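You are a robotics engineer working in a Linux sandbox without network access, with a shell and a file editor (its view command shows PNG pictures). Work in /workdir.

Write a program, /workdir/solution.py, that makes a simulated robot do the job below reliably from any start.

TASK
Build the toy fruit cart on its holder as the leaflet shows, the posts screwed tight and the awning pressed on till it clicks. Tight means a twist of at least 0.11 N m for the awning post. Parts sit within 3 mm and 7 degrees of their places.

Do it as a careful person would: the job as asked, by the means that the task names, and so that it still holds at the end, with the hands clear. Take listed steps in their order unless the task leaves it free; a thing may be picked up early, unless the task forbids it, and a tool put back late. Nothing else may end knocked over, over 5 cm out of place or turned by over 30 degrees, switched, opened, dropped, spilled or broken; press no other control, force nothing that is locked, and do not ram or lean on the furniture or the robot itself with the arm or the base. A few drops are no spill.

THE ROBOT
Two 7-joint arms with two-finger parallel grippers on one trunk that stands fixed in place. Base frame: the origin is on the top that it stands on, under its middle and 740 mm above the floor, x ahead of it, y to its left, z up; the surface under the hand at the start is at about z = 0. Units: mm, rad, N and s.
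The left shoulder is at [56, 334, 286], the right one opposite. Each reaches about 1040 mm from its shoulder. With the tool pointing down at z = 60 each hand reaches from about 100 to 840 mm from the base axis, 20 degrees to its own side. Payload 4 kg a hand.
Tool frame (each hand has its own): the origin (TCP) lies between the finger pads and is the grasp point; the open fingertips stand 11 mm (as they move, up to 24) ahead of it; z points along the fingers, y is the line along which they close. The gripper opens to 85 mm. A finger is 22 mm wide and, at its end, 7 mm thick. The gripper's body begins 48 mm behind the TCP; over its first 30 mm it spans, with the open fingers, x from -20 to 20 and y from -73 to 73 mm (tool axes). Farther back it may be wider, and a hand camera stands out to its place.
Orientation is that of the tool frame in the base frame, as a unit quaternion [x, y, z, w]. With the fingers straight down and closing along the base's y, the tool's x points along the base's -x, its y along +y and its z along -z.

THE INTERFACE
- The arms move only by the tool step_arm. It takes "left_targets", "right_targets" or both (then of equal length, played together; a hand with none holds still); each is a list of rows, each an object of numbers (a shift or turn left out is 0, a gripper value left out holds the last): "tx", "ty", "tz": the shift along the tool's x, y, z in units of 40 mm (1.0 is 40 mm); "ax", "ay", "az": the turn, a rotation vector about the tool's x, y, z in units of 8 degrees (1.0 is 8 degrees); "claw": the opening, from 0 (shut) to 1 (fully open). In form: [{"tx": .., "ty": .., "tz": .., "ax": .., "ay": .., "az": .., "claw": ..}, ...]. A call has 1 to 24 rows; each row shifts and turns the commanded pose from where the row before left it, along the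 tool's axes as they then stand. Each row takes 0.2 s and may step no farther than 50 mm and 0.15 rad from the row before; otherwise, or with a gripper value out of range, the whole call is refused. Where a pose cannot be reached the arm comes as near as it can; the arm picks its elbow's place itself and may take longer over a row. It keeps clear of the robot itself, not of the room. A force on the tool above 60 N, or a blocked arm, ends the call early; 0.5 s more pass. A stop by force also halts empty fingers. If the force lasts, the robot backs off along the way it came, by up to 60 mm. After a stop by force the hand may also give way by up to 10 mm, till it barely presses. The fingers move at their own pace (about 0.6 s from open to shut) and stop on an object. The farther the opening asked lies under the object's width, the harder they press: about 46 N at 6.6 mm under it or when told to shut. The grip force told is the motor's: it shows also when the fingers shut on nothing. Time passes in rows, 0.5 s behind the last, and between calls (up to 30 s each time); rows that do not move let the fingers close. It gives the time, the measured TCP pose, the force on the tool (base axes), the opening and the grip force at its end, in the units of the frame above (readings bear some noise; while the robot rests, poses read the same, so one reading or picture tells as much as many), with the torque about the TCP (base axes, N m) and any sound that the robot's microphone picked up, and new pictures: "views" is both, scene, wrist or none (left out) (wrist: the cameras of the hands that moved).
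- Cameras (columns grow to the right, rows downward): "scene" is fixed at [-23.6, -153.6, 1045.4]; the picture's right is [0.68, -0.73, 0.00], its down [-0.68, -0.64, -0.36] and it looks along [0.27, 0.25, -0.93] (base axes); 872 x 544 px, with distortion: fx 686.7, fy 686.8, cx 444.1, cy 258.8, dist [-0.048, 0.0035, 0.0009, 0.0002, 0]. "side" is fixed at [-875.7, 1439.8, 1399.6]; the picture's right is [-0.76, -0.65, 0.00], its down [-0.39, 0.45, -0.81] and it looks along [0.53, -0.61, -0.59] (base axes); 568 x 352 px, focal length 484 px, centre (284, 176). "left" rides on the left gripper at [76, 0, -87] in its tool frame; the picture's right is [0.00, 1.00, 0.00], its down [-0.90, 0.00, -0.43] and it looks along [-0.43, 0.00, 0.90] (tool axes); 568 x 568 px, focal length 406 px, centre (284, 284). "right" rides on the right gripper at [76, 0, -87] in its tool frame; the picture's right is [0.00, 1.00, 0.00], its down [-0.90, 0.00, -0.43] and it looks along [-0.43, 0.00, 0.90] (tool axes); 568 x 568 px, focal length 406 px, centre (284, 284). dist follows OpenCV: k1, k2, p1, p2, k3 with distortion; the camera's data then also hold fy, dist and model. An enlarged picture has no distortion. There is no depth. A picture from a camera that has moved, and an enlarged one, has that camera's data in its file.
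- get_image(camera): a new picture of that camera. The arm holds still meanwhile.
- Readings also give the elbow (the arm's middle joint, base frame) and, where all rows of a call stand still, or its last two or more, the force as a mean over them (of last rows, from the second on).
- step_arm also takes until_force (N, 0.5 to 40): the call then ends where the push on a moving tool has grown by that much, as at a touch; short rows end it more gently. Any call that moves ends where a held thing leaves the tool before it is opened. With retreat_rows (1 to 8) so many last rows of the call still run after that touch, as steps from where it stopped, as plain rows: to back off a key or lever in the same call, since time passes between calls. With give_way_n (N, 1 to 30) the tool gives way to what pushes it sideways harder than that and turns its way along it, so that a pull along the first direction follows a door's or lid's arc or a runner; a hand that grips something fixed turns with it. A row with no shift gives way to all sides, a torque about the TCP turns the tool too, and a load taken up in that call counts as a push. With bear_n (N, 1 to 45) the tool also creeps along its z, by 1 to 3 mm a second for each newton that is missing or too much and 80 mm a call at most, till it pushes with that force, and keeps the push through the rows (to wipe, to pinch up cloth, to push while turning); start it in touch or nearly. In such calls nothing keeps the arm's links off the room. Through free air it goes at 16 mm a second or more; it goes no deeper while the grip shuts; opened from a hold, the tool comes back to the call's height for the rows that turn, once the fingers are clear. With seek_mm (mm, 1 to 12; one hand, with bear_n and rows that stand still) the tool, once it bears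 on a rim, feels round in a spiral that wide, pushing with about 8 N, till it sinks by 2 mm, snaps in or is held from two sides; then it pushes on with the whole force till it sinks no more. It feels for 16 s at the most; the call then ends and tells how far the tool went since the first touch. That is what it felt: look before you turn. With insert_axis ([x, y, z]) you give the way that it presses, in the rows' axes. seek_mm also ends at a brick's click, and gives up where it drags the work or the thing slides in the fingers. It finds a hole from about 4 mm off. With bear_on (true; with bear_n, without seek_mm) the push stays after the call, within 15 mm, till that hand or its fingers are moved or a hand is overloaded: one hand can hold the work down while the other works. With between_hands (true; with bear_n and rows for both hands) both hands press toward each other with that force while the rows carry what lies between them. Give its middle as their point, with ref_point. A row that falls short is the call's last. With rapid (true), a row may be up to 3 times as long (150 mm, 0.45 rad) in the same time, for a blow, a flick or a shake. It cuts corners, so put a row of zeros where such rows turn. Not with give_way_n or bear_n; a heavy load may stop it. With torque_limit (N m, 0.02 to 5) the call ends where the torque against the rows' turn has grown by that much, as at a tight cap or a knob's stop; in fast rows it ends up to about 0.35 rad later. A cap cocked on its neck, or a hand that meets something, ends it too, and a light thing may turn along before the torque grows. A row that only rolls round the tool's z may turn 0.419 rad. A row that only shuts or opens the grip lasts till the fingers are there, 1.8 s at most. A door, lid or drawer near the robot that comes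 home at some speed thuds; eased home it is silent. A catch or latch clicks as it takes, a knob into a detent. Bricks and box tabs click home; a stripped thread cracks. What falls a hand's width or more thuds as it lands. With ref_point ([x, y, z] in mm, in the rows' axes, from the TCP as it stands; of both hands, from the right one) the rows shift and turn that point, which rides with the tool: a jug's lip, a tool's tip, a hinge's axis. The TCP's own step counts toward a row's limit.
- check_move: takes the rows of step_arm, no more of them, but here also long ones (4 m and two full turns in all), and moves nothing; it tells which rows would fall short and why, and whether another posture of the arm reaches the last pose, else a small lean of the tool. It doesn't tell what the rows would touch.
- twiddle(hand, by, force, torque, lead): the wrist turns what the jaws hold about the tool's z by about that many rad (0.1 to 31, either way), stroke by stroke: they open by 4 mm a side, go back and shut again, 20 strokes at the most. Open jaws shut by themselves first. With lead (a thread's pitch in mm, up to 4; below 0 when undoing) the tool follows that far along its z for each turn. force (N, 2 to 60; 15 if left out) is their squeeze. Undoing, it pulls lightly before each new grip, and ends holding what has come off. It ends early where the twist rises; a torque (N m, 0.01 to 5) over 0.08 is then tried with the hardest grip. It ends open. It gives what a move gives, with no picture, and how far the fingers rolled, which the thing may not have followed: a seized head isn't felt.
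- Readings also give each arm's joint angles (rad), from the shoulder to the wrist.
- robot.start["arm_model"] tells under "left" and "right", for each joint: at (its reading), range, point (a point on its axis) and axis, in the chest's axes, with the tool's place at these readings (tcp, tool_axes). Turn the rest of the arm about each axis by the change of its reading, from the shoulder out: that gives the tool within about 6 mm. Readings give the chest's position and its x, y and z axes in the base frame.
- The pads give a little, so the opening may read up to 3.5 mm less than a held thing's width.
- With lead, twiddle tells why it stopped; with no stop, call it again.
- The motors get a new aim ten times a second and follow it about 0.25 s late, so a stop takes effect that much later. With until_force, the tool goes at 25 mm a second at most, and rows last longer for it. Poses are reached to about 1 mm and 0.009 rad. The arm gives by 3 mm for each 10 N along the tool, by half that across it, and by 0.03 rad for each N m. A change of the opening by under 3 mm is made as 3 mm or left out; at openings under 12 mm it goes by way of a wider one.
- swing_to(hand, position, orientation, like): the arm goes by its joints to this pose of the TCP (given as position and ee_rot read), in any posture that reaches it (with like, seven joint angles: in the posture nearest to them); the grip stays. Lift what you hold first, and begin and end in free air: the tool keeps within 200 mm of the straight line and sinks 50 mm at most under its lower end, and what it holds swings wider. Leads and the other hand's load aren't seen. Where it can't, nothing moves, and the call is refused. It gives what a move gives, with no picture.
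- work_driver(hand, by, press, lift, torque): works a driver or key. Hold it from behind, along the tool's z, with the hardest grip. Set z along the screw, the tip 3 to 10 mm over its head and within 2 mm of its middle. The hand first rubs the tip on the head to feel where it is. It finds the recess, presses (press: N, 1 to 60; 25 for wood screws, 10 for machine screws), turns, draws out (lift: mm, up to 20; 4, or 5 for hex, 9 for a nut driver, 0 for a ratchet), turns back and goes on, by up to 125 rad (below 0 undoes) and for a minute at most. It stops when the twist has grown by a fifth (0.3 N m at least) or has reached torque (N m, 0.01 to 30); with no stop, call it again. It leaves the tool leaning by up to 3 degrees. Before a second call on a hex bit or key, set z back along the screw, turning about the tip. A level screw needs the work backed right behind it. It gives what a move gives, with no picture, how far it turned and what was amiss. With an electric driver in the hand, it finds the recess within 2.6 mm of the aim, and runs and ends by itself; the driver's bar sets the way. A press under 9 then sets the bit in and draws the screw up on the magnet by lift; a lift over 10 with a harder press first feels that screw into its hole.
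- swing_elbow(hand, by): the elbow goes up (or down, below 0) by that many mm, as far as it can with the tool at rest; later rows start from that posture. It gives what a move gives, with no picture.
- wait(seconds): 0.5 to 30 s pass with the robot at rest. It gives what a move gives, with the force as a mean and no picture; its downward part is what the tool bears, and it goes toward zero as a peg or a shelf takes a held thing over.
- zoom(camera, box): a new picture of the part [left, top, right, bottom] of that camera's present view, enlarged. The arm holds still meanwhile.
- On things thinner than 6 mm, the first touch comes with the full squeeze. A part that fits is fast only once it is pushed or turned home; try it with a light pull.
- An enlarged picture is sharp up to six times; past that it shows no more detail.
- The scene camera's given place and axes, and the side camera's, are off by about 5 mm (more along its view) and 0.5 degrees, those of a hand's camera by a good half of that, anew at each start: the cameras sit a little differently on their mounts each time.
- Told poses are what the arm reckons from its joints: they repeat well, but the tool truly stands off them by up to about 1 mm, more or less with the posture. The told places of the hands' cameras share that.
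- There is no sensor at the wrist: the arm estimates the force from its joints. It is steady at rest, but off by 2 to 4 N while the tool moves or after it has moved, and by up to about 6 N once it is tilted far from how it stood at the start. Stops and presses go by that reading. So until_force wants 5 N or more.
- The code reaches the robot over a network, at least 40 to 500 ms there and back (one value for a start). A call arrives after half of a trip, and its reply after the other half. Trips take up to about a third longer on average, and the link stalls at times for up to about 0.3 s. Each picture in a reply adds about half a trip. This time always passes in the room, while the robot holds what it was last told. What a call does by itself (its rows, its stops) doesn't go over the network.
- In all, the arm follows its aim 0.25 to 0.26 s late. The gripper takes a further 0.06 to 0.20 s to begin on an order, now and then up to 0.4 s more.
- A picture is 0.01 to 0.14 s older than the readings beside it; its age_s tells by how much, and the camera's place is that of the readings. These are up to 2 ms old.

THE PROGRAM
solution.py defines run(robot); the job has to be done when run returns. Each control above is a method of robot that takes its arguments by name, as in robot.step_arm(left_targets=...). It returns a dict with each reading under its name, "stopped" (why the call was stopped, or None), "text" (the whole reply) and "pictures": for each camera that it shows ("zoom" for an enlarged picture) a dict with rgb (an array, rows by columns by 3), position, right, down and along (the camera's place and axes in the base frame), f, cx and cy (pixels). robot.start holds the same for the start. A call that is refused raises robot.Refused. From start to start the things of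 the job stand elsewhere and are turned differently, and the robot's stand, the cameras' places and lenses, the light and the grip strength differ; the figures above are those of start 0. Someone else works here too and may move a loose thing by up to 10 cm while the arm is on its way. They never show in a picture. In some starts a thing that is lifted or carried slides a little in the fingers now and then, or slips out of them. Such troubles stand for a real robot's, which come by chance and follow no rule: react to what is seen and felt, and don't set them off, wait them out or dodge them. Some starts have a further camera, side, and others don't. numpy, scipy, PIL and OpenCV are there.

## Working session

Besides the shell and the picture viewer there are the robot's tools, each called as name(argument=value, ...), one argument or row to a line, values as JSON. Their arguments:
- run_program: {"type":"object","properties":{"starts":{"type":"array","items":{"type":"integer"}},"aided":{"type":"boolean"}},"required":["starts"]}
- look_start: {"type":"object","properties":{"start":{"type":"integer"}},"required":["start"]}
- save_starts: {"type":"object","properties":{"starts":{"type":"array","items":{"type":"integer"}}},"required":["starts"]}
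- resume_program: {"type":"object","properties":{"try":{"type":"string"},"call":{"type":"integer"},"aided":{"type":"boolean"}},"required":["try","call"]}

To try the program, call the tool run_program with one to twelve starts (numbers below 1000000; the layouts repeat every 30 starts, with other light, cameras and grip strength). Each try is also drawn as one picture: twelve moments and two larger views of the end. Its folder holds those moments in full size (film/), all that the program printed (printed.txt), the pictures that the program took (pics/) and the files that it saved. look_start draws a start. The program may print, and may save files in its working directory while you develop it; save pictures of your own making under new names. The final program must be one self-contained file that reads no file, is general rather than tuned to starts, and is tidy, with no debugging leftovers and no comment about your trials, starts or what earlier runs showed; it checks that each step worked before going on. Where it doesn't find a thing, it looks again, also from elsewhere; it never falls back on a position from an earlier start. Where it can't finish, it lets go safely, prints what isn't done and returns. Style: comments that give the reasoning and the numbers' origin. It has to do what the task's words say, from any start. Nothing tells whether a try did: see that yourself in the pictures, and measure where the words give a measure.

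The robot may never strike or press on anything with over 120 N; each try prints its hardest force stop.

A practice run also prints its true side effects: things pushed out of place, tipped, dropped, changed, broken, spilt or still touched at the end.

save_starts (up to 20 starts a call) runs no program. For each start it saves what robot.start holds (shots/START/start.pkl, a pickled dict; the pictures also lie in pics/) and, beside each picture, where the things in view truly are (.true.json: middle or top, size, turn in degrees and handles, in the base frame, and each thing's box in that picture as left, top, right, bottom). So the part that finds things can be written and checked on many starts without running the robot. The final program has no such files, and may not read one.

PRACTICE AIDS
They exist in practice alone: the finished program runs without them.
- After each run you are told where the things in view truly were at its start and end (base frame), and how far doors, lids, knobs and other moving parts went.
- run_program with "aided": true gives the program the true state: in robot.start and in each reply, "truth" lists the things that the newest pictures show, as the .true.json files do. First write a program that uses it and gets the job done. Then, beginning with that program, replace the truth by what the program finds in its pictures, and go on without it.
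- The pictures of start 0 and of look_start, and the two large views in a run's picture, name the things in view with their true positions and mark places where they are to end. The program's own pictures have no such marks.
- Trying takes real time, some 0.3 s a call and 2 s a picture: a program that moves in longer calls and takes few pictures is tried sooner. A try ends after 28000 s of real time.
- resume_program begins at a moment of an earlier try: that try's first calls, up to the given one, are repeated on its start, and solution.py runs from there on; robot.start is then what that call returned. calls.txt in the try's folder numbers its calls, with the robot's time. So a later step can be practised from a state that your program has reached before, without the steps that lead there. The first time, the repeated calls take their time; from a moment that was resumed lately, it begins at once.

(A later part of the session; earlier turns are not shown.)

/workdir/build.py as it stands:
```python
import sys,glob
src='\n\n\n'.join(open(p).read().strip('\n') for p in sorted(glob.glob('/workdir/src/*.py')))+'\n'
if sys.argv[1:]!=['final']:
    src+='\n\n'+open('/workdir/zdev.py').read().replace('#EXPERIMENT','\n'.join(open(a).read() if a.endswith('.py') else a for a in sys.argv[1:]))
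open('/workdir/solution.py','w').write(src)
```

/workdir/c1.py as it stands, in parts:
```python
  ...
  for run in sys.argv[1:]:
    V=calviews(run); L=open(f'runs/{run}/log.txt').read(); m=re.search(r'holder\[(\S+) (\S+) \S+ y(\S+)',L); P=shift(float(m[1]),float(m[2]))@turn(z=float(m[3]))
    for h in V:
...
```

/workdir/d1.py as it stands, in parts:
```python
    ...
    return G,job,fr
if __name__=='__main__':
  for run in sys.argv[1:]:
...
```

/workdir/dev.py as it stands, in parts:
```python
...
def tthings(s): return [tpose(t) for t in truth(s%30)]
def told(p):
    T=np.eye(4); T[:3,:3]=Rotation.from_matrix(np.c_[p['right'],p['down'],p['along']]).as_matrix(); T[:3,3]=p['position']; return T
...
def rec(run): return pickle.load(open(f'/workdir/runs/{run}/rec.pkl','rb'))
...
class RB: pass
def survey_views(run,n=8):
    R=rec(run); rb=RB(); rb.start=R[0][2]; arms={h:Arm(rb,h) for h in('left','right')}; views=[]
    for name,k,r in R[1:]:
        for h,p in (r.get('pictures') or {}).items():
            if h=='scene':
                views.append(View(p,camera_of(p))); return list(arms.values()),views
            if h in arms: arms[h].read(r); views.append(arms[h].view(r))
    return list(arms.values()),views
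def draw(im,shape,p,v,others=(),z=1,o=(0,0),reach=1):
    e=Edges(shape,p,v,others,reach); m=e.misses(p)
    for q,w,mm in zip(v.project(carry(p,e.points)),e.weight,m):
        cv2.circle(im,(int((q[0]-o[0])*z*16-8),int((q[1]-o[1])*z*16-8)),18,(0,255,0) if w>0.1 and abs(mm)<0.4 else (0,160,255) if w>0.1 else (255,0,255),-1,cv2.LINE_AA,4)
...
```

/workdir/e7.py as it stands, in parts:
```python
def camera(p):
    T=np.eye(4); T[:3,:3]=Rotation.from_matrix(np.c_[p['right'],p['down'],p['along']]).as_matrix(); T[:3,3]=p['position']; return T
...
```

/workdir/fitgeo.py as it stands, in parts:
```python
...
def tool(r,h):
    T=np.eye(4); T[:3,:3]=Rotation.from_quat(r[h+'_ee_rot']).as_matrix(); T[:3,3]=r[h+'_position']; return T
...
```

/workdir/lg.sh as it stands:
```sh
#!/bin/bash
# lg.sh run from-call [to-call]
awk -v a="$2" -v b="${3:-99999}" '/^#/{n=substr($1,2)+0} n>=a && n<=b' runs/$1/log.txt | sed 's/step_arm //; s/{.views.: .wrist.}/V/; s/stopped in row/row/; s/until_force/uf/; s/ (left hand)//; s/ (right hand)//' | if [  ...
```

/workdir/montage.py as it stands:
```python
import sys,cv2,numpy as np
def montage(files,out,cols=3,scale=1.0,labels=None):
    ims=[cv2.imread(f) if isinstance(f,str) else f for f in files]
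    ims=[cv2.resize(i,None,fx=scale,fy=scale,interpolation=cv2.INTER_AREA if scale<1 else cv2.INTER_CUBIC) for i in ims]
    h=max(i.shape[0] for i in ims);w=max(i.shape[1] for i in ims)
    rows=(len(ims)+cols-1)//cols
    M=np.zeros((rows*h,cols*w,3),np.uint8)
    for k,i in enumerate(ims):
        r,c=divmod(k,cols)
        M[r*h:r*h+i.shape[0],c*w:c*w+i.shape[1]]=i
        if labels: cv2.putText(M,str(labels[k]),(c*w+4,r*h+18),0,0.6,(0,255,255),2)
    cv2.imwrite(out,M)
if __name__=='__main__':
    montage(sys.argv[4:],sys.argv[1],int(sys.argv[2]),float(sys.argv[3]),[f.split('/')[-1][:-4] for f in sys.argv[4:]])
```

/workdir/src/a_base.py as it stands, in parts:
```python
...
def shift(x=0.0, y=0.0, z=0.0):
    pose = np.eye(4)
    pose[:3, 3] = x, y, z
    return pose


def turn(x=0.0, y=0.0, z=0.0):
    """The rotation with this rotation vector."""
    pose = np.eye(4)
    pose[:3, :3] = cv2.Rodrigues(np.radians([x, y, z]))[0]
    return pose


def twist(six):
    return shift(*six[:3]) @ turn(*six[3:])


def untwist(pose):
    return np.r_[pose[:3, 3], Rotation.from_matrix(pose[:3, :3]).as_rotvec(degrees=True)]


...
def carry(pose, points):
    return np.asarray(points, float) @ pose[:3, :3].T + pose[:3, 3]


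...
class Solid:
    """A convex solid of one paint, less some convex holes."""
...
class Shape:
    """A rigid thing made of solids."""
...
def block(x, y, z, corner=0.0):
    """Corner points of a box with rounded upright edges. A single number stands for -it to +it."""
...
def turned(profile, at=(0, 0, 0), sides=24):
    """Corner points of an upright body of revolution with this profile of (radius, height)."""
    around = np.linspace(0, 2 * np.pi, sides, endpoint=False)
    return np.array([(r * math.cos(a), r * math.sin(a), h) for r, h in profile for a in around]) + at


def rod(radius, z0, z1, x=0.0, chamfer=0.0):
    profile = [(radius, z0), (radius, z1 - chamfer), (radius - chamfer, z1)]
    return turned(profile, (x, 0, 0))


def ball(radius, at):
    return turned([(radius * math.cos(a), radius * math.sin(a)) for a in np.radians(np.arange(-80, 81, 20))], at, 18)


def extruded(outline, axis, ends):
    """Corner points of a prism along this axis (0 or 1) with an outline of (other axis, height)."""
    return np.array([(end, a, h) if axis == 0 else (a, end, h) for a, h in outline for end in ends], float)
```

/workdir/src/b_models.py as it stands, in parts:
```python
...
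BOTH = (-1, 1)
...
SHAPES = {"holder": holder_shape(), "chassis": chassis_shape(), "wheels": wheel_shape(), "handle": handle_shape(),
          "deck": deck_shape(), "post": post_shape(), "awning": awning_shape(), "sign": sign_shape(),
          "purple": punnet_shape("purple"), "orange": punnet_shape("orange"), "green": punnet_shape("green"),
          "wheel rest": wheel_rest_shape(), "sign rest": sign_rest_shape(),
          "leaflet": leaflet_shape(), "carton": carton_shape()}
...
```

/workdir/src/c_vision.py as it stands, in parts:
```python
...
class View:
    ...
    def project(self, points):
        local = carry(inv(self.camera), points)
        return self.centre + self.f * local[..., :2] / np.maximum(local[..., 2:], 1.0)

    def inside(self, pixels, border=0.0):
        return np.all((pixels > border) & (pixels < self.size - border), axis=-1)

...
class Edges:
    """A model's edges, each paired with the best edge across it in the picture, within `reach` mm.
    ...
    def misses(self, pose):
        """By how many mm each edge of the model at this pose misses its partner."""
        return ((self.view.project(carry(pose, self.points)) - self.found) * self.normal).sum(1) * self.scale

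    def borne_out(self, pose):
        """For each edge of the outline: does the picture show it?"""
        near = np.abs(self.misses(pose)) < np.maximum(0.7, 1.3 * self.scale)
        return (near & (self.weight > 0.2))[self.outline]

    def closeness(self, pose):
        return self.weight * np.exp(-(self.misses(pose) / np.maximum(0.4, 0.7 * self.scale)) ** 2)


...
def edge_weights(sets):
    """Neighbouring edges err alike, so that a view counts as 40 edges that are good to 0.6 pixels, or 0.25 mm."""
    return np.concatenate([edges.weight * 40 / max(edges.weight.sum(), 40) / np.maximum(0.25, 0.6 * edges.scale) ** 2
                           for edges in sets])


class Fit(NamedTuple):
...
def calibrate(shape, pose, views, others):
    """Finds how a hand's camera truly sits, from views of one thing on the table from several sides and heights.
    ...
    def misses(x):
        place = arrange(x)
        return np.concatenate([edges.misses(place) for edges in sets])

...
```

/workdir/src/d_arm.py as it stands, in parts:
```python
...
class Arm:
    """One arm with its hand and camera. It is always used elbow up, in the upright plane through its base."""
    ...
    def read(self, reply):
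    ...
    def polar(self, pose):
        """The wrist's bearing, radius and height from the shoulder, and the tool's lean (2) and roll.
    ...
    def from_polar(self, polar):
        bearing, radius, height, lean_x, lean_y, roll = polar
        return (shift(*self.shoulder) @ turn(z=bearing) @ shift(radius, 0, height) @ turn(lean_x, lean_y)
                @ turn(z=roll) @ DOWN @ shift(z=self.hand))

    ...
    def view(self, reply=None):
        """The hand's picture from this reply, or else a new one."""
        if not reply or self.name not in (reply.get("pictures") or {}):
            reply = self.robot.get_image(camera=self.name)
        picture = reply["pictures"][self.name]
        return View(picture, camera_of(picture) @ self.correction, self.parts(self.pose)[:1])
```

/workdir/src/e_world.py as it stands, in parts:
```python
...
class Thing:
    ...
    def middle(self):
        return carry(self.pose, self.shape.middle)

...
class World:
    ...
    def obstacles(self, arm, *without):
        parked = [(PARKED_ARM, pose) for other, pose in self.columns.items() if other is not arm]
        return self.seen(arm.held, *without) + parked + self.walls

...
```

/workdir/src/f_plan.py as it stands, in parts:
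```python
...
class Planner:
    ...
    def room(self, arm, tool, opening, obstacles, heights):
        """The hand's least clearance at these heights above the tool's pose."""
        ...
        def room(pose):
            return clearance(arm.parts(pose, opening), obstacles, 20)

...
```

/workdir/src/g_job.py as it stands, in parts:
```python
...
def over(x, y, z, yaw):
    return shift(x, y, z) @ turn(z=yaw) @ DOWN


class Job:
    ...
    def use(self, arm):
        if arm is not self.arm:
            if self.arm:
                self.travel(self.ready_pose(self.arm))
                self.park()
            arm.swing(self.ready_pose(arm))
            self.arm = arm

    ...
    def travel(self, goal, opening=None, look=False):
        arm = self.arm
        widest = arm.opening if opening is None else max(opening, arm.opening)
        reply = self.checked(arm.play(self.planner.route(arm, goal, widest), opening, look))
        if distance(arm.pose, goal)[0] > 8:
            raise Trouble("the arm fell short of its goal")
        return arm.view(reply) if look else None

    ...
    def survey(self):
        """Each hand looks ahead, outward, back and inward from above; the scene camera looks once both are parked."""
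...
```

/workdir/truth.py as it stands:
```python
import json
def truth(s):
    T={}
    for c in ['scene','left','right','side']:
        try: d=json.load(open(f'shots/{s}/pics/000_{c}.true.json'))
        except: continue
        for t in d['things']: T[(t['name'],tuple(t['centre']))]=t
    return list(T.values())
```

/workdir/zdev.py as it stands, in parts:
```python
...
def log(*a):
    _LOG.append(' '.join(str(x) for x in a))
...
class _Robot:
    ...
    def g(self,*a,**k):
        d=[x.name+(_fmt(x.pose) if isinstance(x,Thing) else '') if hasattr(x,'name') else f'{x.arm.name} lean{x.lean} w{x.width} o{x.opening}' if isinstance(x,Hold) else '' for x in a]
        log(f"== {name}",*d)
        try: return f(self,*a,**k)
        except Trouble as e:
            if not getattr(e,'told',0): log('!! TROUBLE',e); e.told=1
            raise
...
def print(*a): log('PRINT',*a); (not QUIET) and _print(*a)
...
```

```bash
cd /workdir && cat > x2.py <<'E'
QUIET=True
def _build(self):
    self.survey()
    for arm in reversed(self.arms):
        self.use(arm); self.calibrate()
        done=set()
        for t in self.world.things:
            if t.name in('leaflet','carton') or (t.name,) in done: continue
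            if t.name!='holder' and (t.pose[1,3]>0)!=(arm.side>0): continue
            done.add((t.name,))
            n=0
            for roll,d,lean in [(45,50,0),(90,130,20),(135,40,-15),(180,150,0),(225,50,20),(270,100,-15),(315,60,0)]:
                d=d+0.5*max(0,t.shape.radius-40)
                pol=arm.polar(over(*t.middle[:2],t.top,0)); pol[5]=roll
                base=arm.from_polar(pol)
                pose=base@turn(y=-lean)@shift(0.45*(d+87)-76+15,0,-d)
                if self.planner.room(arm,pose,85,self.world.obstacles(arm),(0,))<10: continue
                try: self.travel(pose,85,look=True); n+=1
                except Trouble as e: log('skip',e)
            log('VIEWS',t.name,n)
Job.build=_build
E
python3 build.py x2.py
```

```text
(no output)
```

run_program(
  starts=[2,9],
)

```text
start 2: the program ran to its end; ended at 592 s after 139 calls; force stops 0; side effects: none; picture: runs/020_start2/film.png
truly, at the start (base frame, mm): cart chassis middle [207.0, 241.0, 21.0], turned 76.0 degrees; wheel set middle [335.0, 215.0, 25.0], turned -50.0 degrees; wheel set middle [320.0, 361.0, 25.0], turned -65.0 degrees; pull handle middle [251.0, -96.0, 8.0], turned -160.0 degrees; cart deck middle [441.0, 9.0, 5.0], turned -82.0 degrees; purple fruit punnet middle [539.0, -305.0, 15.0], turned -78.0 degrees; orange fruit punnet middle [171.0, -1.0, 15.0], turned 112.0 degrees; green fruit punnet middle [381.0, -412.0, 15.0], turned -176.0 degrees; fruit sign middle [453.0, 189.0, 25.0], turned -100.0 degrees; awning post middle [307.0, -300.0, 55.0], turned -94.0 degrees; awning post middle [374.0, -287.0, 55.0], turned -62.0 degrees; striped awning middle [566.0, -177.0, 18.0], turned -15.0 degrees; leaflet middle [615.0, 126.0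, 133.0], turned -89.0 degrees; sign rest middle [453.0, 189.0, 7.0], turned -100.0 degrees; wheel rest middle [425.0, 330.0, 15.0], turned -90.0 degrees
truly, at the end (base frame, mm): cart chassis middle [207.0, 241.0, 21.0], turned 76.0 degrees; wheel set middle [335.0, 215.0, 25.0], turned -50.0 degrees; wheel set middle [320.0, 361.0, 25.0], turned -65.0 degrees; pull handle middle [251.0, -96.0, 8.0], turned -160.0 degrees; cart deck middle [441.0, 9.0, 5.0], turned -82.0 degrees; purple fruit punnet middle [539.0, -305.0, 15.0], turned -78.0 degrees; orange fruit punnet middle [171.0, -1.0, 15.0], turned 112.0 degrees; green fruit punnet middle [381.0, -412.0, 15.0], turned -176.0 degrees; fruit sign middle [453.0, 189.0, 25.0], turned -100.0 degrees; awning post middle [307.0, -300.0, 55.0], turned -94.0 degrees; awning post middle [374.0, -287.0, 55.0], turned -62.0 degrees; striped awning middle [566.0, -177.0, 18.0], turned -15.0 degrees; sign rest middle [453.0, 189.0, 7.0], turned -100.0 degrees; wheel rest middle [425.0, 330.0, 15.0], turned -90.0 degrees; leaflet middle [636.0, 124.0, 133.0], turned -85.0 degrees; taped carton middle [650.0, 520.0, 55.0], turned -88.0 degrees

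start 9: the program ran to its end; ended at 478 s after 123 calls; force stops 0; side effects: none; picture: runs/020_start9/film.png
truly, at the start (base frame, mm): cart chassis middle [327.0, 304.0, 21.0], turned 98.0 degrees; wheel set middle [198.0, 121.0, 25.0], turned 33.0 degrees; wheel set middle [64.0, 124.0, 25.0], turned 104.0 degrees; pull handle middle [219.0, 297.0, 8.0], turned 171.0 degrees; cart deck middle [455.0, 19.0, 5.0], turned -94.0 degrees; purple fruit punnet middle [183.0, -334.0, 15.0], turned -116.0 degrees; orange fruit punnet middle [237.0, -32.0, 15.0], turned -33.0 degrees; green fruit punnet middle [131.0, -80.0, 15.0], turned 56.0 degrees; fruit sign middle [450.0, 169.0, 25.0], turned -76.0 degrees; awning post middle [378.0, -251.0, 55.0], turned -106.0 degrees; awning post middle [341.0, -302.0, 55.0], turned -51.0 degrees; striped awning middle [592.0, -212.0, 18.0], turned 111.0 degrees; wheel rest middle [425.0, 330.0, 15.0], turned -90.0 degrees; leaflet middle [619.0, 170.0, 133.0], turned -90.0 degrees; taped carton middle [650.0, 520.0, 55.0], turned -88.0 degrees; sign rest middle [450.0, 169.0, 7.0], turned -76.0 degrees
truly, at the end (base frame, mm): cart chassis middle [327.0, 304.0, 21.0], turned 98.0 degrees; wheel set middle [198.0, 121.0, 25.0], turned 33.0 degrees; wheel set middle [64.0, 124.0, 25.0], turned 104.0 degrees; pull handle middle [219.0, 297.0, 8.0], turned 171.0 degrees; cart deck middle [455.0, 19.0, 5.0], turned -94.0 degrees; purple fruit punnet middle [183.0, -334.0, 15.0], turned -116.0 degrees; orange fruit punnet middle [237.0, -32.0, 15.0], turned -33.0 degrees; green fruit punnet middle [131.0, -80.0, 15.0], turned 56.0 degrees; fruit sign middle [450.0, 169.0, 25.0], turned -76.0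 degrees; awning post middle [378.0, -251.0, 55.0], turned -106.0 degrees; awning post middle [341.0, -302.0, 55.0], turned -51.0 degrees; striped awning middle [592.0, -212.0, 18.0], turned 111.0 degrees; sign rest middle [450.0, 169.0, 7.0], turned -76.0 degrees; leaflet middle [619.0, 170.0, 133.0], turned -90.0 degrees; wheel rest middle [425.0, 330.0, 15.0], turned -90.0 degrees; taped carton middle [650.0, 520.0, 55.0], turned -88.0 degrees
```

```bash
cd /workdir && grep -n "stock\|VIEWS\|skip" runs/020_start2/log.txt | cut -c1-900;  grep -n "stock\|VIEWS\|skip" runs/020_start9/log.txt | cut -c1-900; ./lg.sh 020_start2 20 | grep -v "calibrate\|fit_twins" | awk '{ if ($0 ~ /\[[45][0-9][0-9]\.[0-9] /) print }' | cut -c1-140 | head -40
```

```text
18:stock [ -50. -560.] [740. 660.] awning[567.3 -180.9 0.0 y165.0 t0.0] chassis[210.1 238.1 0.0 y76.0 t0.0] wheels[333.7 218.6 24.5 y130.3 t0.0] wheels[319.5 365.4 24.5 y115.1 t0.0] post[371.1 -286.7 0.0 y-17.4 t0.0] post[307.9 -295.7 -0.0 y-17.4 t0.0] handle[222.0 -111.5 -0.0 y-160.0 t0.0] purple[539.7 -300.5 -0.0 y12.8 t0.0] orange[173.3 -2.5 0.0 y112.1 t0.0] green[381.9 -407.0 0.0 y-176.0 t0.0] deck[439.9 12.7 -0.0 y98.1 t0.0] holder[347.5 27.4 -0.0 y89.7 t0.0] sign[452.1 192.8 4.0 y80.0 t0.0] carton[652.5 516.4 -0.0 y92.1 t0.0] wheel rest[422.5 328.3 0.0 y89.9 t0.0] sign rest[452.1 192.7 -0.0 y80.1 t0.0] missing []
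41:VIEWS awning 7
50:VIEWS post 7
58:VIEWS handle 6
68:VIEWS purple 7
77:VIEWS orange 7
86:VIEWS green 6
95:VIEWS holder 7
117:VIEWS chassis 4
125:VIEWS wheels 6
134:VIEWS deck 7
143:VIEWS holder 7
152:VIEWS sign 7
161:VIEWS wheel rest 7
170:VIEWS sign rest 7
18:stock [ -70. -560.] [720. 650.] leaflet[612.5 164.5 0.0 y-90.1 t0.0] awning[590.6 -215.1 -0.0 y111.1 t0.0] chassis[325.7 305.3 0.0 y98.0 t0.0] wheels[197.8 121.1 24.5 y33.7 t0.0] wheels[65.8 124.1 24.5 y103.8 t0.0] post[380.9 -249.9 -0.0 y-16.1 t0.0] post[343.7 -300.9 -0.0 y-9.0 t0.0] handle[185.2 299.9 0.0 y171.7 t0.0] purple[181.5 -330.8 0.0 y63.7 t0.0] orange[238.5 -34.3 0.0 y147.0 t0.0] green[135.2 -76.0 -0.0 y56.0 t0.0] deck[458.9 20.5 0.0 y86.6 t0.0] holder[346.2 28.1 0.0 y90.4 t0.0] sign[453.5 171.3 4.0 y104.1 t0.0] carton[644.0 515.8 0.0 y91.8 t0.0] wheel rest[424.8 332.2 0.0 y90.3 t0.0] sign rest[453.6 171.6 0.0 y104.3 t0.0] missing []
38:VIEWS awning 5
47:VIEWS post 7
49:VIEWS purple 1
57:VIEWS orange 7
65:VIEWS green 6
74:VIEWS holder 7
98:VIEWS chassis 6
107:VIEWS wheels 6
112:VIEWS handle 3
120:VIEWS deck 6
129:VIEWS holder 7
137:VIEWS sign 6
146:VIEWS wheel rest 7
154:VIEWS sign rest 6
#24 right n16 V t=105 [559.7 -194.3 115.8 y61.6 t0.4] w85.3 F[ 0.8  0.4 -0.1]  
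#25 right n12 V t=109 [596.3 -280.8 169.9 y106.4 t20.1] w85.3 F[ 1.2  0.7 -2.3]  
#26 right n13 V t=112 [559.7 -177.2 107.5 y151.4 t14.9] w85.3 F[ 0.8 -0.9 -0.7]  
#29 right n14 V t=124 [588.1 -140.4 111.6 y-117.9 t17.9] w85.3 F[-3.3 -0.2  6.2]  
#30 right n13 V t=128 [567.4 -179.6 170.3 y-75.1 t14.1] w85.3 F[ 1.3  0.9 -1.7]  
#31 right n12 V t=132 [549.5 -171.2 126.8 y-28.7 t0.4] w85.3 F[-0.5 -0.5  0.1]  
#32 right n24  t=138 [453.5 -245.7 167.9 y177.4 t0.1] w85.3 F[ 2.4  0.8 -0.4]  
#36 right n14 V t=154 [420.4 -280.2 267.9 y-172.2 t0.3] w85.3 F[-0.4  1.1 -1.8]  
#47 right n24  t=202 [401.6 -151.0 140.0 y-149.9 t0.4] w85.3 F[-1.3  0.  -1.7]  
#48 right n24  t=208 [538.6 -301.6 109.8 y48.3 t0.5] w85.3 F[-0.8  0.  -0.1]  
#49 right n3 V t=209 [537.9 -301.5 79.3 y48.3 t0.5] w85.3 F[-0.3  1.1 -0.7]  
#50 right n12 V t=213 [545.1 -379.6 139.8 y93.5 t20.2] w85.3 F[-1.   1.4 -2.4]  
#51 right n16 V t=217 [528.9 -290.9 67.8 y138.7 t14.9] w85.3 F[1.  0.4 0.6]  
#52 right n14 V t=221 [584.8 -298.0 180.9 y-176.4 t0.3] w85.3 F[-0.7  1.  -1. ]  
#53 right n13 V t=225 [551.4 -287.4 77.6 y-131.6 t20.1] w85.3 F[-0.2  1.4 -0.3]  
#54 right n13 V t=229 [540.3 -303.7 133.7 y-86.4 t14.8] w85.3 F[ 0.6  1.  -3. ]  
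#55 right n12 V t=233 [535.2 -296.6 89.3 y-41.6 t0.4] w85.3 F[-0.8 -0.2  0.3]  
#68 right n14 V t=289 [426.2 -417.6 179.7 y166.7 t0.2] w85.3 F[-1.6  1.2 -1.7]  
#72 right n24  t=306 [405.6 -95.2 141.5 y147.4 t0.2] w85.3 F[ 1.  -0.3 -2. ]  
#74 right n12 V t=313 [433.0 -38.5 167.5 y141.8 t19.8] w85.3 F[-0.7  0.2 -1.4]  
#81 swing_to right n0  t=343 [488.0 -239.0 790.6 y-167.7 t60.0] w85.3 F[ 1.9  0.6 -1.8]  
#101 left n22 V t=432 [426.1 11.6 88.1 y4.9 t0.2] w85.3 F[-2.2  1.   1.2]  
#103 left n15 V t=440 [438.4 22.4 77.6 y95.2 t15.0] w85.3 F[-0.8  1.5  0.2]  
#104 left n14 V t=444 [485.2 -25.0 188.5 y139.9 t0.3] w85.3 F[-0.5  0.5 -0.4]  
#105 left n14 V t=448 [478.6 15.8 78.6 y-174.8 t20.2] w85.3 F[-1.2  0.4  2. ]  
#106 left n13 V t=452 [441.6 13.3 143.4 y-130.0 t15.2] w85.3 F[-0.6  0.8  0.1]  
#107 left n12 V t=456 [437.9 31.2 98.1 y-84.6 t0.2] w85.3 F[-0.8  2.1  0.8]  
#116 left n24  t=496 [422.5 140.3 141.3 y106.7 t0.1] w85.3 F[-1.6 -0.2  1.3]  
#117 left n16 V t=500 [450.8 192.6 96.0 y25.8 t0.3] w85.3 F[-1.8  1.4  0.8]  
#118 left n12 V t=504 [426.7 117.6 155.5 y70.5 t19.9] w85.3 F[-0.5  1.   0.6]  
#119 left n13 V t=508 [445.8 205.9 84.3 y115.7 t14.9] w85.3 F[-0.3 -0.8  0.8]  
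#120 left n14 V t=512 [494.6 177.6 195.7 y160.7 t0.2] w85.3 F[-0.6  0.7  0.1]  
#121 left n13 V t=516 [468.1 200.4 92.4 y-154.3 t19.9] w85.3 F[-2.2 -1.   1. ]  
#122 left n13 V t=520 [450.7 188.8 148.7 y-109.1 t15.2] w85.3 F[-0.8  1.   0.7]  
#123 left n12 V t=523 [450.4 197.4 105.8 y-64.3 t0.1] w85.3 F[-0.5  0.1  0.7]  
#124 left n24  t=529 [433.6 282.0 141.6 y133.1 t0.1] w85.3 F[-0.8  0.2  0.3]  
#125 left n17 V t=534 [416.6 322.9 95.3 y44.7 t0.1] w85.3 F[-0.6  0.2  0.5]  
#126 left n12 V t=537 [422.1 237.8 152.0 y89.6 t19.8] w85.3 F[-1.6  0.7 -0.8]  
#127 left n13 V t=541 [415.0 336.9 84.8 y134.8 t15.2] w85.3 F[-2.5  0.4  1.8]  
#128 left n14 V t=545 [475.0 327.1 194.2 y179.8 t0.4] w85.3 F[-1.9  0.1  1.3]  
```

View /workdir/runs/020_start2/film.png

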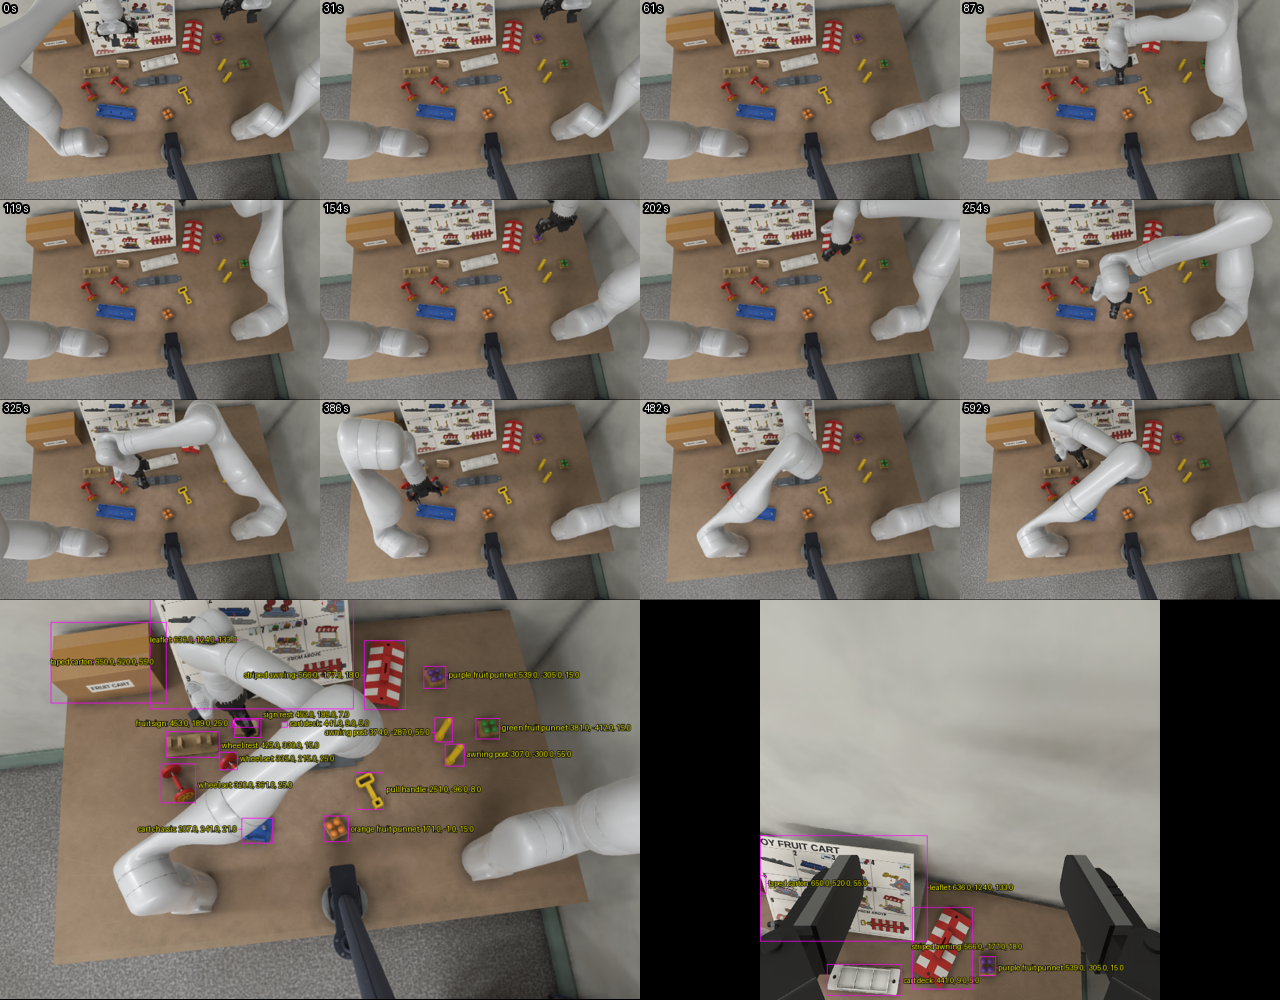

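```bash
cd /workdir && cat > ba.py <<'E'
from dev import *
import collections
class Par(dict):
    def __getattr__(s,k): return s[k]
def holder(p):
    return Shape(Solid(block(p.L, p.W, (0, p.h)), "grey"), Solid(block(p.L2, p.W2, (0, p.h)), "grey"),
                 *[Solid(block((s * p.b0, s * p.b1), p.bw, (p.h, p.bh)), "grey") for s in BOTH],
                 Solid(rod(p.r1, p.bh, p.ph, -p.px, p.ch), "steel"), Solid(rod(p.r2, p.bh, p.ph, p.px, p.ch), "steel"),
                 *[Solid(rod(p.sr, p.h, p.sh, s * p.sx, 1), "steel") for s in BOTH], spacing=2.5)
def chassis(p):
    def wall(ends):
        notches = [extruded([(x - wide, p.wh), (x + wide, p.wh), (x + p.n, low), (x - p.n, low)], 1, ends)
                   for x in (-p.nx, p.nx) for wide, low in ((p.n2, p.nl2), (p.n, p.nl))]
        return Solid(block(p.wl, ends, (p.h, p.wh)), "blue", notches)
    return Shape(Solid(block(p.L, p.W, (0, p.h), p.c), "blue", [rod(p.r1, 0, p.h, -p.px), rod(p.r2, 0, p.h, p.px)]),
                 wall((p.w0, p.w1)), wall((-p.w0, -p.w1)),
                 Solid(rod(p.br, p.h, p.bh, p.sx), "blue"), Solid(block((-p.sx-p.sq, -p.sx+p.sq), p.sq, (p.h, p.bh)), "blue"),
                 *[Solid(rod(p.sr, p.bh, p.sh, s * p.sx, p.ch), "steel") for s in BOTH], spacing=2.5)
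def wheels(p):
    def across(profile, paint, sides=24):
        return Solid(carry(turn(x=90), turned(profile, sides=sides)), paint)
    tyre = [(p.R-p.c, p.y0), (p.R, p.y0+p.c), (p.R, p.y1-p.c), (p.R-p.c, p.y1)]
    return Shape(across([(p.sr, -p.sl), (p.sr, p.sl)], "red"), across([(p.ar, -p.y0), (p.ar, p.y0)], "steel"),
                 *[across([(r, s * h) for r, h in tyre], "red", 36) for s in BOTH],
                 *[across([(p.dr, s * p.y1), (p.dr, s * (p.y1+0.7))], "spokes", 36) for s in BOTH], spacing=2)
def handle(p):
    return Shape(Solid(block(p.e, p.e, (0, p.eh), p.ec), "yellow", [block(p.q, p.q, (0, p.eh))]),
                 Solid(block((-p.g0, -p.e), p.bw, (p.b0, p.b1)), "yellow"),
                 Solid(block((-p.g1, -p.g0), p.gw, (0, p.gh), p.gc), "yellow", [block((-p.o1, -p.o0), p.ow, (0, p.gh))]),
                 spacing=1.5)
def deck(p):
    pockets = [block((x - p.pl, x + p.pl), p.pw, (p.h, p.H)) for x in (-p.px, 0, p.px)]
    return Shape(Solid(block(p.L, p.W, (0, p.h), p.c), "white", [rod(p.r, 0, p.h, s * p.hx) for s in BOTH]),
                 Solid(block(p.rl, p.rw, (p.h, p.H)), "white", pockets), spacing=2.5)
def post(p):
    return Shape(Solid(rod(p.r0, 0, p.h0), "yellow"), Solid(rod(p.r1, p.h0, p.h1), "yellow"),
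                 Solid(rod(p.r2, p.h1, p.h2, 0, p.ch), "yellow"), spacing=2)
def punnet(fruit):
    return lambda p: Shape(Solid(block(p.l0, p.w0, (0, p.h0), 1), "crate"), Solid(block(p.l1, p.w1, (p.h0, p.h1), 1), "crate"),
                 *[Solid(ball(p.r, (a * p.bx, b * p.by, p.bz)), fruit) for a in BOTH for b in BOTH], spacing=1.5)
def awning(p):
    solids = [Solid(block(p.L, p.rw, (p.r0, p.r1)), "red", [rod(p.r, p.r0, p.r1, s * p.hx) for s in BOTH]),
              Solid(block(p.bl, p.bw, (p.r1, p.H), p.bc), "red", [block(p.sl, p.sw, (p.r1, p.H))])]
    cuts = np.linspace(-p.L, p.L, 10)
    for s in BOTH:
        slope = [(s * p.rw, p.r1), (s * p.W, p.e), (s * p.W, p.e-3), (s * p.rw, p.r1-3)]
        for k in range(9):
            paint = "white" if k % 2 else "red"
            solids += [Solid(extruded(slope, 0, cuts[k:k + 2]), paint),
                       Solid(block(cuts[k:k + 2], (s * (p.W-2.5), s * p.W), (p.v, p.e-1)), paint)]
    return Shape(*solids, spacing=2.5)
def sign(p):
    return Shape(Solid(carry(turn(x=90), block(p.L, (p.h, p.H), 2.5, p.c)), "cream"),
                 Solid(block(p.t, 2.5, (0, p.h)), "cream"), spacing=1.5)
P=dict(holder=Par(L=100.3,W=22,h=3,L2=120.4,W2=11,b0=11.2,b1=37.1,bw=20,bh=16,r1=3.9,r2=2.9,ph=25.5,px=24,ch=.8,sr=4.3,sh=5.7,sx=111.7),
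 chassis=Par(wh=21,n=3.8,nx=50,n2=6,nl2=19,nl=10.5,wl=85,h=4,L=93,W=29,c=3.5,r1=4.55,r2=3.55,px=24,w0=25.1,w1=28.8,br=8,bh=21,sx=80,sq=4.4,sr=4,sh=41,ch=.9),
 wheels=Par(R=24.5,c=2,y0=30.4,y1=40.3,sr=6,sl=19,ar=3.5,dr=19.6),
 handle=Par(e=11,eh=16,ec=4,q=5,g0=51,bw=5.5,b0=.3,b1=12.7,g1=77,gw=21.5,gh=13,gc=7.5,o1=70,o0=58,ow=15.2),
 deck=Par(pl=20.8,pw=22.9,h=5,H=10,px=44,L=93,W=29,c=3.5,r=4.5,hx=80,rl=67.9,rw=26),
 post=Par(r0=10.7,h0=18,r1=8,h1=100,r2=4,h2=110,ch=1),
 punnet=Par(l0=19.6,w0=21.6,h0=6.6,l1=20,w1=22,h1=20,r=8.6,bx=9,by=9.9,bz=22),
 awning=Par(L=93,rw=11.8,r0=15,r1=22,r=4.3,hx=80,bl=35,bw=9.9,H=35,bc=2.3,sl=15.5,sw=2.8,W=45,e=7.3,v=0),
 sign=Par(L=29,h=14,H=42,c=6,t=15))
F=dict(holder=holder,chassis=chassis,wheels=wheels,handle=handle,deck=deck,post=post,awning=awning,sign=sign,purple=punnet('purple'),orange=punnet('orange'),green=punnet('green'))
G=lambda n:'punnet' if n in('purple','orange','green') else n
def shapes():
    S={};D={}
    for n,f in F.items():
        p=P[G(n)]; S[n]=f(p); E=S[n].edges; key=lambda E:np.c_[E[:,:3],0.5*np.abs(E[:,3:6]),0.3*(E[:,6:9]+E[:,9:12])]
        d=[]
        for k in p:
            q=Par(p); q[k]+=0.01; E2=f(q).edges; dist,i=cKDTree(key(E2)).query(key(E)); v=(E2[i,:3]-E[:,:3])/0.01; v[dist>0.05]=0; d.append(v)
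        D[n]=(cKDTree(E[:,:3]),np.array(d))
    return S,D
def load(runs):
    V=[];T={}
    for run in runs:
        s=int(run.split('start')[1]); R=rec(run); rb=RB(); rb.start=R[0][2]; arms={h:Arm(rb,h) for h in('left','right')}
        log=open(f'runs/{run}/log.txt').read(); tt=tthings(s)
        m=re.findall(r'fit_twins holder \[(\S+) (\S+) \S+ y(\S+) .*score (\S+)',log)[:2]; m=max(m,key=lambda m:float(m[3]))
        tt.append(('holder',shift(float(m[0]),float(m[1]))@turn(z=float(m[2]))))
        for h in arms:
            for i,(n,p) in enumerate(tt): T[run,h,i]=[n,p.copy(),p.copy()]
        for c,(name,k,r) in enumerate(R):
            if c<18: continue
            for h,p in (r.get('pictures') or {}).items():
                if h in arms:
                    arms[h].read(r); v=arms[h].view(r); v.rgb=v.rgb; v.told=v.camera; v.key=(run,h); v.x=np.zeros(6); v.call=c; v.tool=arms[h].pose; V.append(v)
    return V,T
def solve(V,T,C,rounds,S,D):
    for reach,geo in rounds:
        idx={}; 
        def ix(k,n):
            if k not in idx: idx[k]=np.arange(n)+sum(len(a) for a in idx.values())
            return idx[k]
        rows=[]; stats=collections.defaultdict(list)
        for vi,v in enumerate(V):
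            v.camera=v.told@twist(C[v.key])@twist(v.x)
            mine={k:t for k,t in T.items() if k[:2]==v.key}
            for k,(n,pose,_) in mine.items():
                if n not in F: continue
                mid=carry(pose,S[n].middle)
                if norm(mid-v.camera[:3,3])>(380 if n=='holder' else 290) or not v.inside(v.project(mid),0) or carry(inv(v.camera),mid)[2]<40: continue
                others=[(S.get(m,SHAPES[m]),q) for kk,(m,q,_) in mine.items() if kk!=k and norm(q[:3,3]-pose[:3,3])<260]
                e=Edges(S[n],pose,v,others,reach)
                if e.outline.sum()<25: continue
                r=e.misses(pose); cam=v.camera; Jp=np.stack([(e.misses(pose@twist(.01*s))-r)/.01 for s in np.eye(6)],1); Jc=[]
                for s in np.eye(6): v.camera=cam@twist(.01*s); Jc.append((e.misses(pose)-r)/.01)
                v.camera=cam; Jc=np.stack(Jc,1); J=[Jp,Jc,Jc]; I=[ix(k,6),ix(v.key,6),ix(vi,6)]
                if geo:
                    i=D[n][0].query(e.points)[1]; pts=e.points; Jg=[]
                    for d in D[n][1]: e.points=pts+.01*d[i]; Jg.append((e.misses(pose)-r)/.01)
                    e.points=pts; J.append(np.stack(Jg,1)); I.append(ix(G(n),len(P[G(n)])))
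                rows.append((np.concatenate(I),np.concatenate(J,1),r,edge_weights([e])*2)); stats[n].append((e.borne_out(pose).mean(),e.closeness(pose).mean()))
        N=sum(len(a) for a in idx.values()); x0=np.zeros(N); sg=np.ones(N)
        for k,i in idx.items():
            if isinstance(k,int): x0[i]=V[k].x; sg[i]=(.3,.3,.3,.04,.04,.04)
            elif isinstance(k,str): sg[i]=0.4
            elif len(k)==2: x0[i]=C[k]; sg[i]=(3,3,5,.4,.4,.4)
            else: x0[i]=untwist(inv(T[k][2])@T[k][1]); sg[i]=(3,3,.7,.1,.1,1) if T[k][0]=='holder' else (1,1,.7,.1,.1,.5)
        x=np.zeros(N)
        for it in range(4):
            H=np.diag(sg**-2); g=(x0+x)/sg**2
            for I,J,r,w in rows:
                rr=r+J@x[I]; W=J.T*w/(1+(rr/max(.25,reach/3))**2); H[np.ix_(I,I)]+=W@J; g[I]+=W@rr
            x-=np.linalg.solve(H,g)
        sd=np.sqrt(np.diag(inv(H)))
        for k,i in idx.items():
            if isinstance(k,int): V[k].x+=x[i]
            elif isinstance(k,str):
                for a,d in zip(P[k],x[i]): P[k][a]+=d
                SD[k]=sd[i]
            elif len(k)==2: C[k]+=x[i]
            else: T[k][1]=T[k][1]@twist(x[i])
        print(reach,{n:np.mean(s,0).round(2).tolist() for n,s in stats.items()},flush=True)
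        if geo: S,D=shapes()
    return S,D,idx
SD={}
if __name__=='__main__':
    runs=['020_start2','020_start9']; V,T=load(runs); print(len(V))
    if os.path.exists('/tmp/ba.pkl'):
        P0,T,C,X=pickle.load(open('/tmp/ba.pkl','rb'))
        for n in P: P[n].update({k:v for k,v in P0.get(n,{}).items() if k in P[n]})
        for v,x in zip(V,X): v.x=x
        rounds=[(1,1)]*int(sys.argv[1])
    else:
        C={}
        for key in {v.key for v in V}:
            vs=[v for v in V if v.key==key and abs(v.tool[2,2]+1)<1e-3]; k=[k for k in T if k[:2]==key and T[k][0]=='holder'][0]
            first=[v for v in V if v.key==key][:5]
            C[key]=untwist(calibrate(SHAPES['holder'],T[k][1],first,[])[0])
        print(C); rounds=[(3,0),(2,0),(1.5,1),(1,1),(1,1)]
    S,D=shapes(); S,D,idx=solve(V,T,C,rounds,S,D)
    pickle.dump(({n:dict(p) for n,p in P.items()},T,C,[v.x for v in V]),open('/tmp/ba.pkl','wb'))
    print(C)
    for n,p in P.items(): print(n,' '.join(f'{k}={v:.2f}'+('?' if s>0.15 else '') for (k,v),s in zip(p.items(),SD[n])))
    for k,(n,p,p0) in T.items():
        if k in idx: print(k[0][-2:],k[1][0],n,(p[:3,3]-p0[:3,3]).round(1),end='; ')
    print(); print('view sd',np.std([v.x for v in V],0))
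E
rm -f /tmp/ba.pkl; time python3 ba.py
```

```text
192
{('020_start2', 'left'): array([ 5.26, -0.48, -2.69,  0.2 , -0.2 , -0.04]), ('020_start9', 'right'): array([-0.41,  3.65, -3.51,  0.03, -0.03,  0.03]), ('020_start2', 'right'): array([-0.9 , -1.82, -2.56,  0.33,  0.04,  0.04]), ('020_start9', 'left'): array([0.95, 1.44, 1.12, 0.09, 0.  , 0.02])}
3 {'holder': [0.52, 0.15], 'handle': [0.5, 0.14], 'deck': [0.24, 0.07], 'purple': [0.28, 0.1], 'awning': [0.59, 0.24], 'green': [0.32, 0.11], 'post': [0.53, 0.15], 'orange': [0.32, 0.1], 'wheels': [0.37, 0.11], 'chassis': [0.65, 0.17], 'sign': [0.38, 0.12]}
2 {'holder': [0.76, 0.24], 'handle': [0.89, 0.36], 'deck': [0.88, 0.28], 'purple': [0.69, 0.29], 'awning': [0.89, 0.56], 'green': [0.85, 0.38], 'post': [0.98, 0.4], 'orange': [0.79, 0.31], 'wheels': [0.71, 0.25], 'chassis': [0.88, 0.27], 'sign': [0.74, 0.34]}
1.5 {'holder': [0.79, 0.25], 'handle': [0.89, 0.37], 'deck': [0.89, 0.29], 'purple': [0.71, 0.31], 'awning': [0.89, 0.56], 'green': [0.86, 0.4], 'post': [0.98, 0.41], 'orange': [0.81, 0.33], 'wheels': [0.73, 0.27], 'chassis': [0.88, 0.27], 'sign': [0.75, 0.36]}
1 {'holder': [0.86, 0.3], 'handle': [0.95, 0.5], 'deck': [0.91, 0.32], 'purple': [0.74, 0.38], 'awning': [0.91, 0.61], 'green': [0.88, 0.44], 'post': [0.99, 0.42], 'orange': [0.82, 0.39], 'wheels': [0.78, 0.35], 'chassis': [0.89, 0.36], 'sign': [0.74, 0.38]}
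1 {'holder': [0.86, 0.31], 'handle': [0.94, 0.51], 'deck': [0.9, 0.32], 'purple': [0.75, 0.41], 'awning': [0.91, 0.62], 'green': [0.88, 0.46], 'post': [0.98, 0.42], 'orange': [0.82, 0.41], 'wheels': [0.78, 0.36], 'chassis': [0.89, 0.33], 'sign': [0.74, 0.38]}
{('020_start2', 'left'): array([ 4.84, -1.1 , -1.62,  0.04, -0.09, -0.2 ]), ('020_start9', 'right'): array([-0.45,  2.63, -1.22, -0.05, -0.  , -0.18]), ('020_start2', 'right'): array([-1.02, -2.99, -0.44,  0.19,  0.04,  0.07]), ('020_start9', 'left'): array([ 1.21,  1.  ,  2.12, -0.  , -0.03,  0.26])}
holder L=99.67 W=21.62 h=3.95 L2=119.67 W2=10.64 b0=11.20 b1=36.83 bw=19.77 bh=15.44 r1=3.20 r2=2.17 ph=24.94 px=24.02 ch=0.10 sr=4.16 sh=6.56 sx=111.08
chassis wh=20.46 n=4.13 nx=50.01 n2=5.87 nl2=17.45? nl=10.50 wl=84.90 h=4.25 L=93.06 W=28.99 c=4.13? r1=4.59 r2=3.62 px=24.02 w0=25.27 w1=28.82 br=8.01 bh=20.86 sx=80.06 sq=4.47 sr=3.93 sh=40.55 ch=0.96
wheels R=24.90 c=1.99 y0=31.02 y1=41.03 sr=6.18 sl=19.30 ar=2.95 dr=20.07
handle e=10.94 eh=14.76 ec=3.95 q=4.92 g0=51.08 bw=5.44 b0=0.14 b1=11.28 g1=76.96 gw=21.96 gh=11.26 gc=8.00 o1=70.04 o0=58.04 ow=15.01
deck pl=20.82 pw=22.83 h=4.21 H=9.00 px=43.99 L=92.91 W=28.96 c=4.02 r=4.63 hx=80.02 rl=67.90 rw=25.96
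post r0=10.79 h0=16.52? r1=8.04 h1=98.56? r2=3.76 h2=108.57? ch=0.70
punnet l0=19.91 w0=21.95 h0=6.62 l1=20.41 w1=22.39 h1=17.99 r=8.63 bx=9.25 by=9.96 bz=21.54
awning L=92.90 rw=11.87 r0=14.65? r1=21.09? r=4.46 hx=79.82 bl=34.84 bw=9.88 H=34.78? bc=2.77? sl=15.51? sw=2.93 W=45.04 e=7.13? v=0.28?
sign L=28.83 h=13.96? H=41.14? c=5.25 t=15.01
t2 l chassis [-0.  -0.2  0.5]; t2 l wheels [ 0.1 -0.3  0.5]; t2 l wheels [0.  0.6 0.5]; t2 l handle [ 0.4 -0.5  0.3]; t2 l deck [0.7 0.1 0.8]; t2 l orange [-0.3  0.1  0.8]; t2 l sign [0.5 0.1 0.8]; t2 l holder [-0.4 -0.4  0.1]; t2 r handle [ 1.2 -0.2 -0.8]; t2 r deck [ 1.3  0.5 -0.2]; t2 r purple [ 1.3  0.6 -0.2]; t2 r orange [ 0.4  0.4 -0.4]; t2 r green [ 1.1  0.2 -0.2]; t2 r post [ 1.2 -0.1 -0.1]; t2 r post [0.7 0.3 0.1]; t2 r awning [ 0.6  0.  -0.8]; t2 r holder [ 0.2  0.  -0.9]; t9 l chassis [0.1 0.1 0.2]; t9 l wheels [ 0.8 -0.1 -0.1]; t9 l wheels [ 0.5  0.6 -0.2]; t9 l handle [-0.1  0.1  0.1]; t9 l deck [1.  0.5 0.9]; t9 l orange [1.3 0.7 0.6]; t9 l sign [1.2 0.9 0.7]; t9 l holder [ 0.4 -1.   0. ]; t9 r wheels [ 0.6  1.  -0.9]; t9 r deck [ 0.5  1.3 -0.2]; t9 r purple [ 1.   0.5 -0. ]; t9 r orange [ 0.8  1.8 -0.4]; t9 r green [ 0.6  1.9 -0.8]; t9 r sign [0.9 1.2 0.4]; t9 r post [0.8 1.4 0.1]; t9 r post [ 0.3  0.7 -0.1]; t9 r awning [ 0.6  0.9 -0.6]; t9 r holder [-0.  -0.  -0.9]; 
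view sd [0.13 0.14 0.16 0.01 0.01 0.01]
real	0m42.153s
user	0m41.094s
sys	0m0.868s
```

```bash
cd /workdir && cat > bv.py <<'E'
from ba import *
V,T=load(['020_start2','020_start9'])
P0,T,C,X=pickle.load(open('/tmp/ba.pkl','rb'))
for n in P: P[n].update({k:v for k,v in P0.get(n,{}).items() if k in P[n]})
S,D=shapes(); ims=[]
for v,x in zip(V,X): v.camera=v.told@twist(C[v.key])@twist(x)
for arg in sys.argv[1:]:
    name,*pick=arg.split(':'); c=[]
    for v in V:
        for k,(n,p,_) in T.items():
            if n==name and k[:2]==v.key and v.inside(v.project(carry(p,S[n].middle)),120) and carry(inv(v.camera)@p,S[n].middle)[2]>40: c.append((norm(v.camera[:3,3]-carry(p,S[n].middle)),id(v),v,p))
    c.sort(key=lambda a:a[0])
    for i in pick:
        _,_,v,p=c[int(i.rstrip('r'))]
        raw=rec(v.key[0])[v.call][2]['pictures'][v.key[1]]['rgb']
        q=v.project(carry(p,S[name].corners)); a=np.clip(q.min(0)-12,0,v.size-2).astype(int); b=np.clip(q.max(0)+12,a+2,v.size).astype(int); z=620/(b-a).max()
        im=cv2.resize(bgr(raw)[a[1]:b[1],a[0]:b[0]],None,fx=z,fy=z,interpolation=cv2.INTER_CUBIC)
        if not i.endswith('r'): draw(im,S[name],p,v,(),z,a)
        ims.append(im)
montage(ims,'v/a.png',3 if len(ims)>4 else 2,1 if len(ims)<5 else 0.8)
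E
python3 bv.py purple:0:1:2 orange:0:1 green:0
```

```text
(no output)
```

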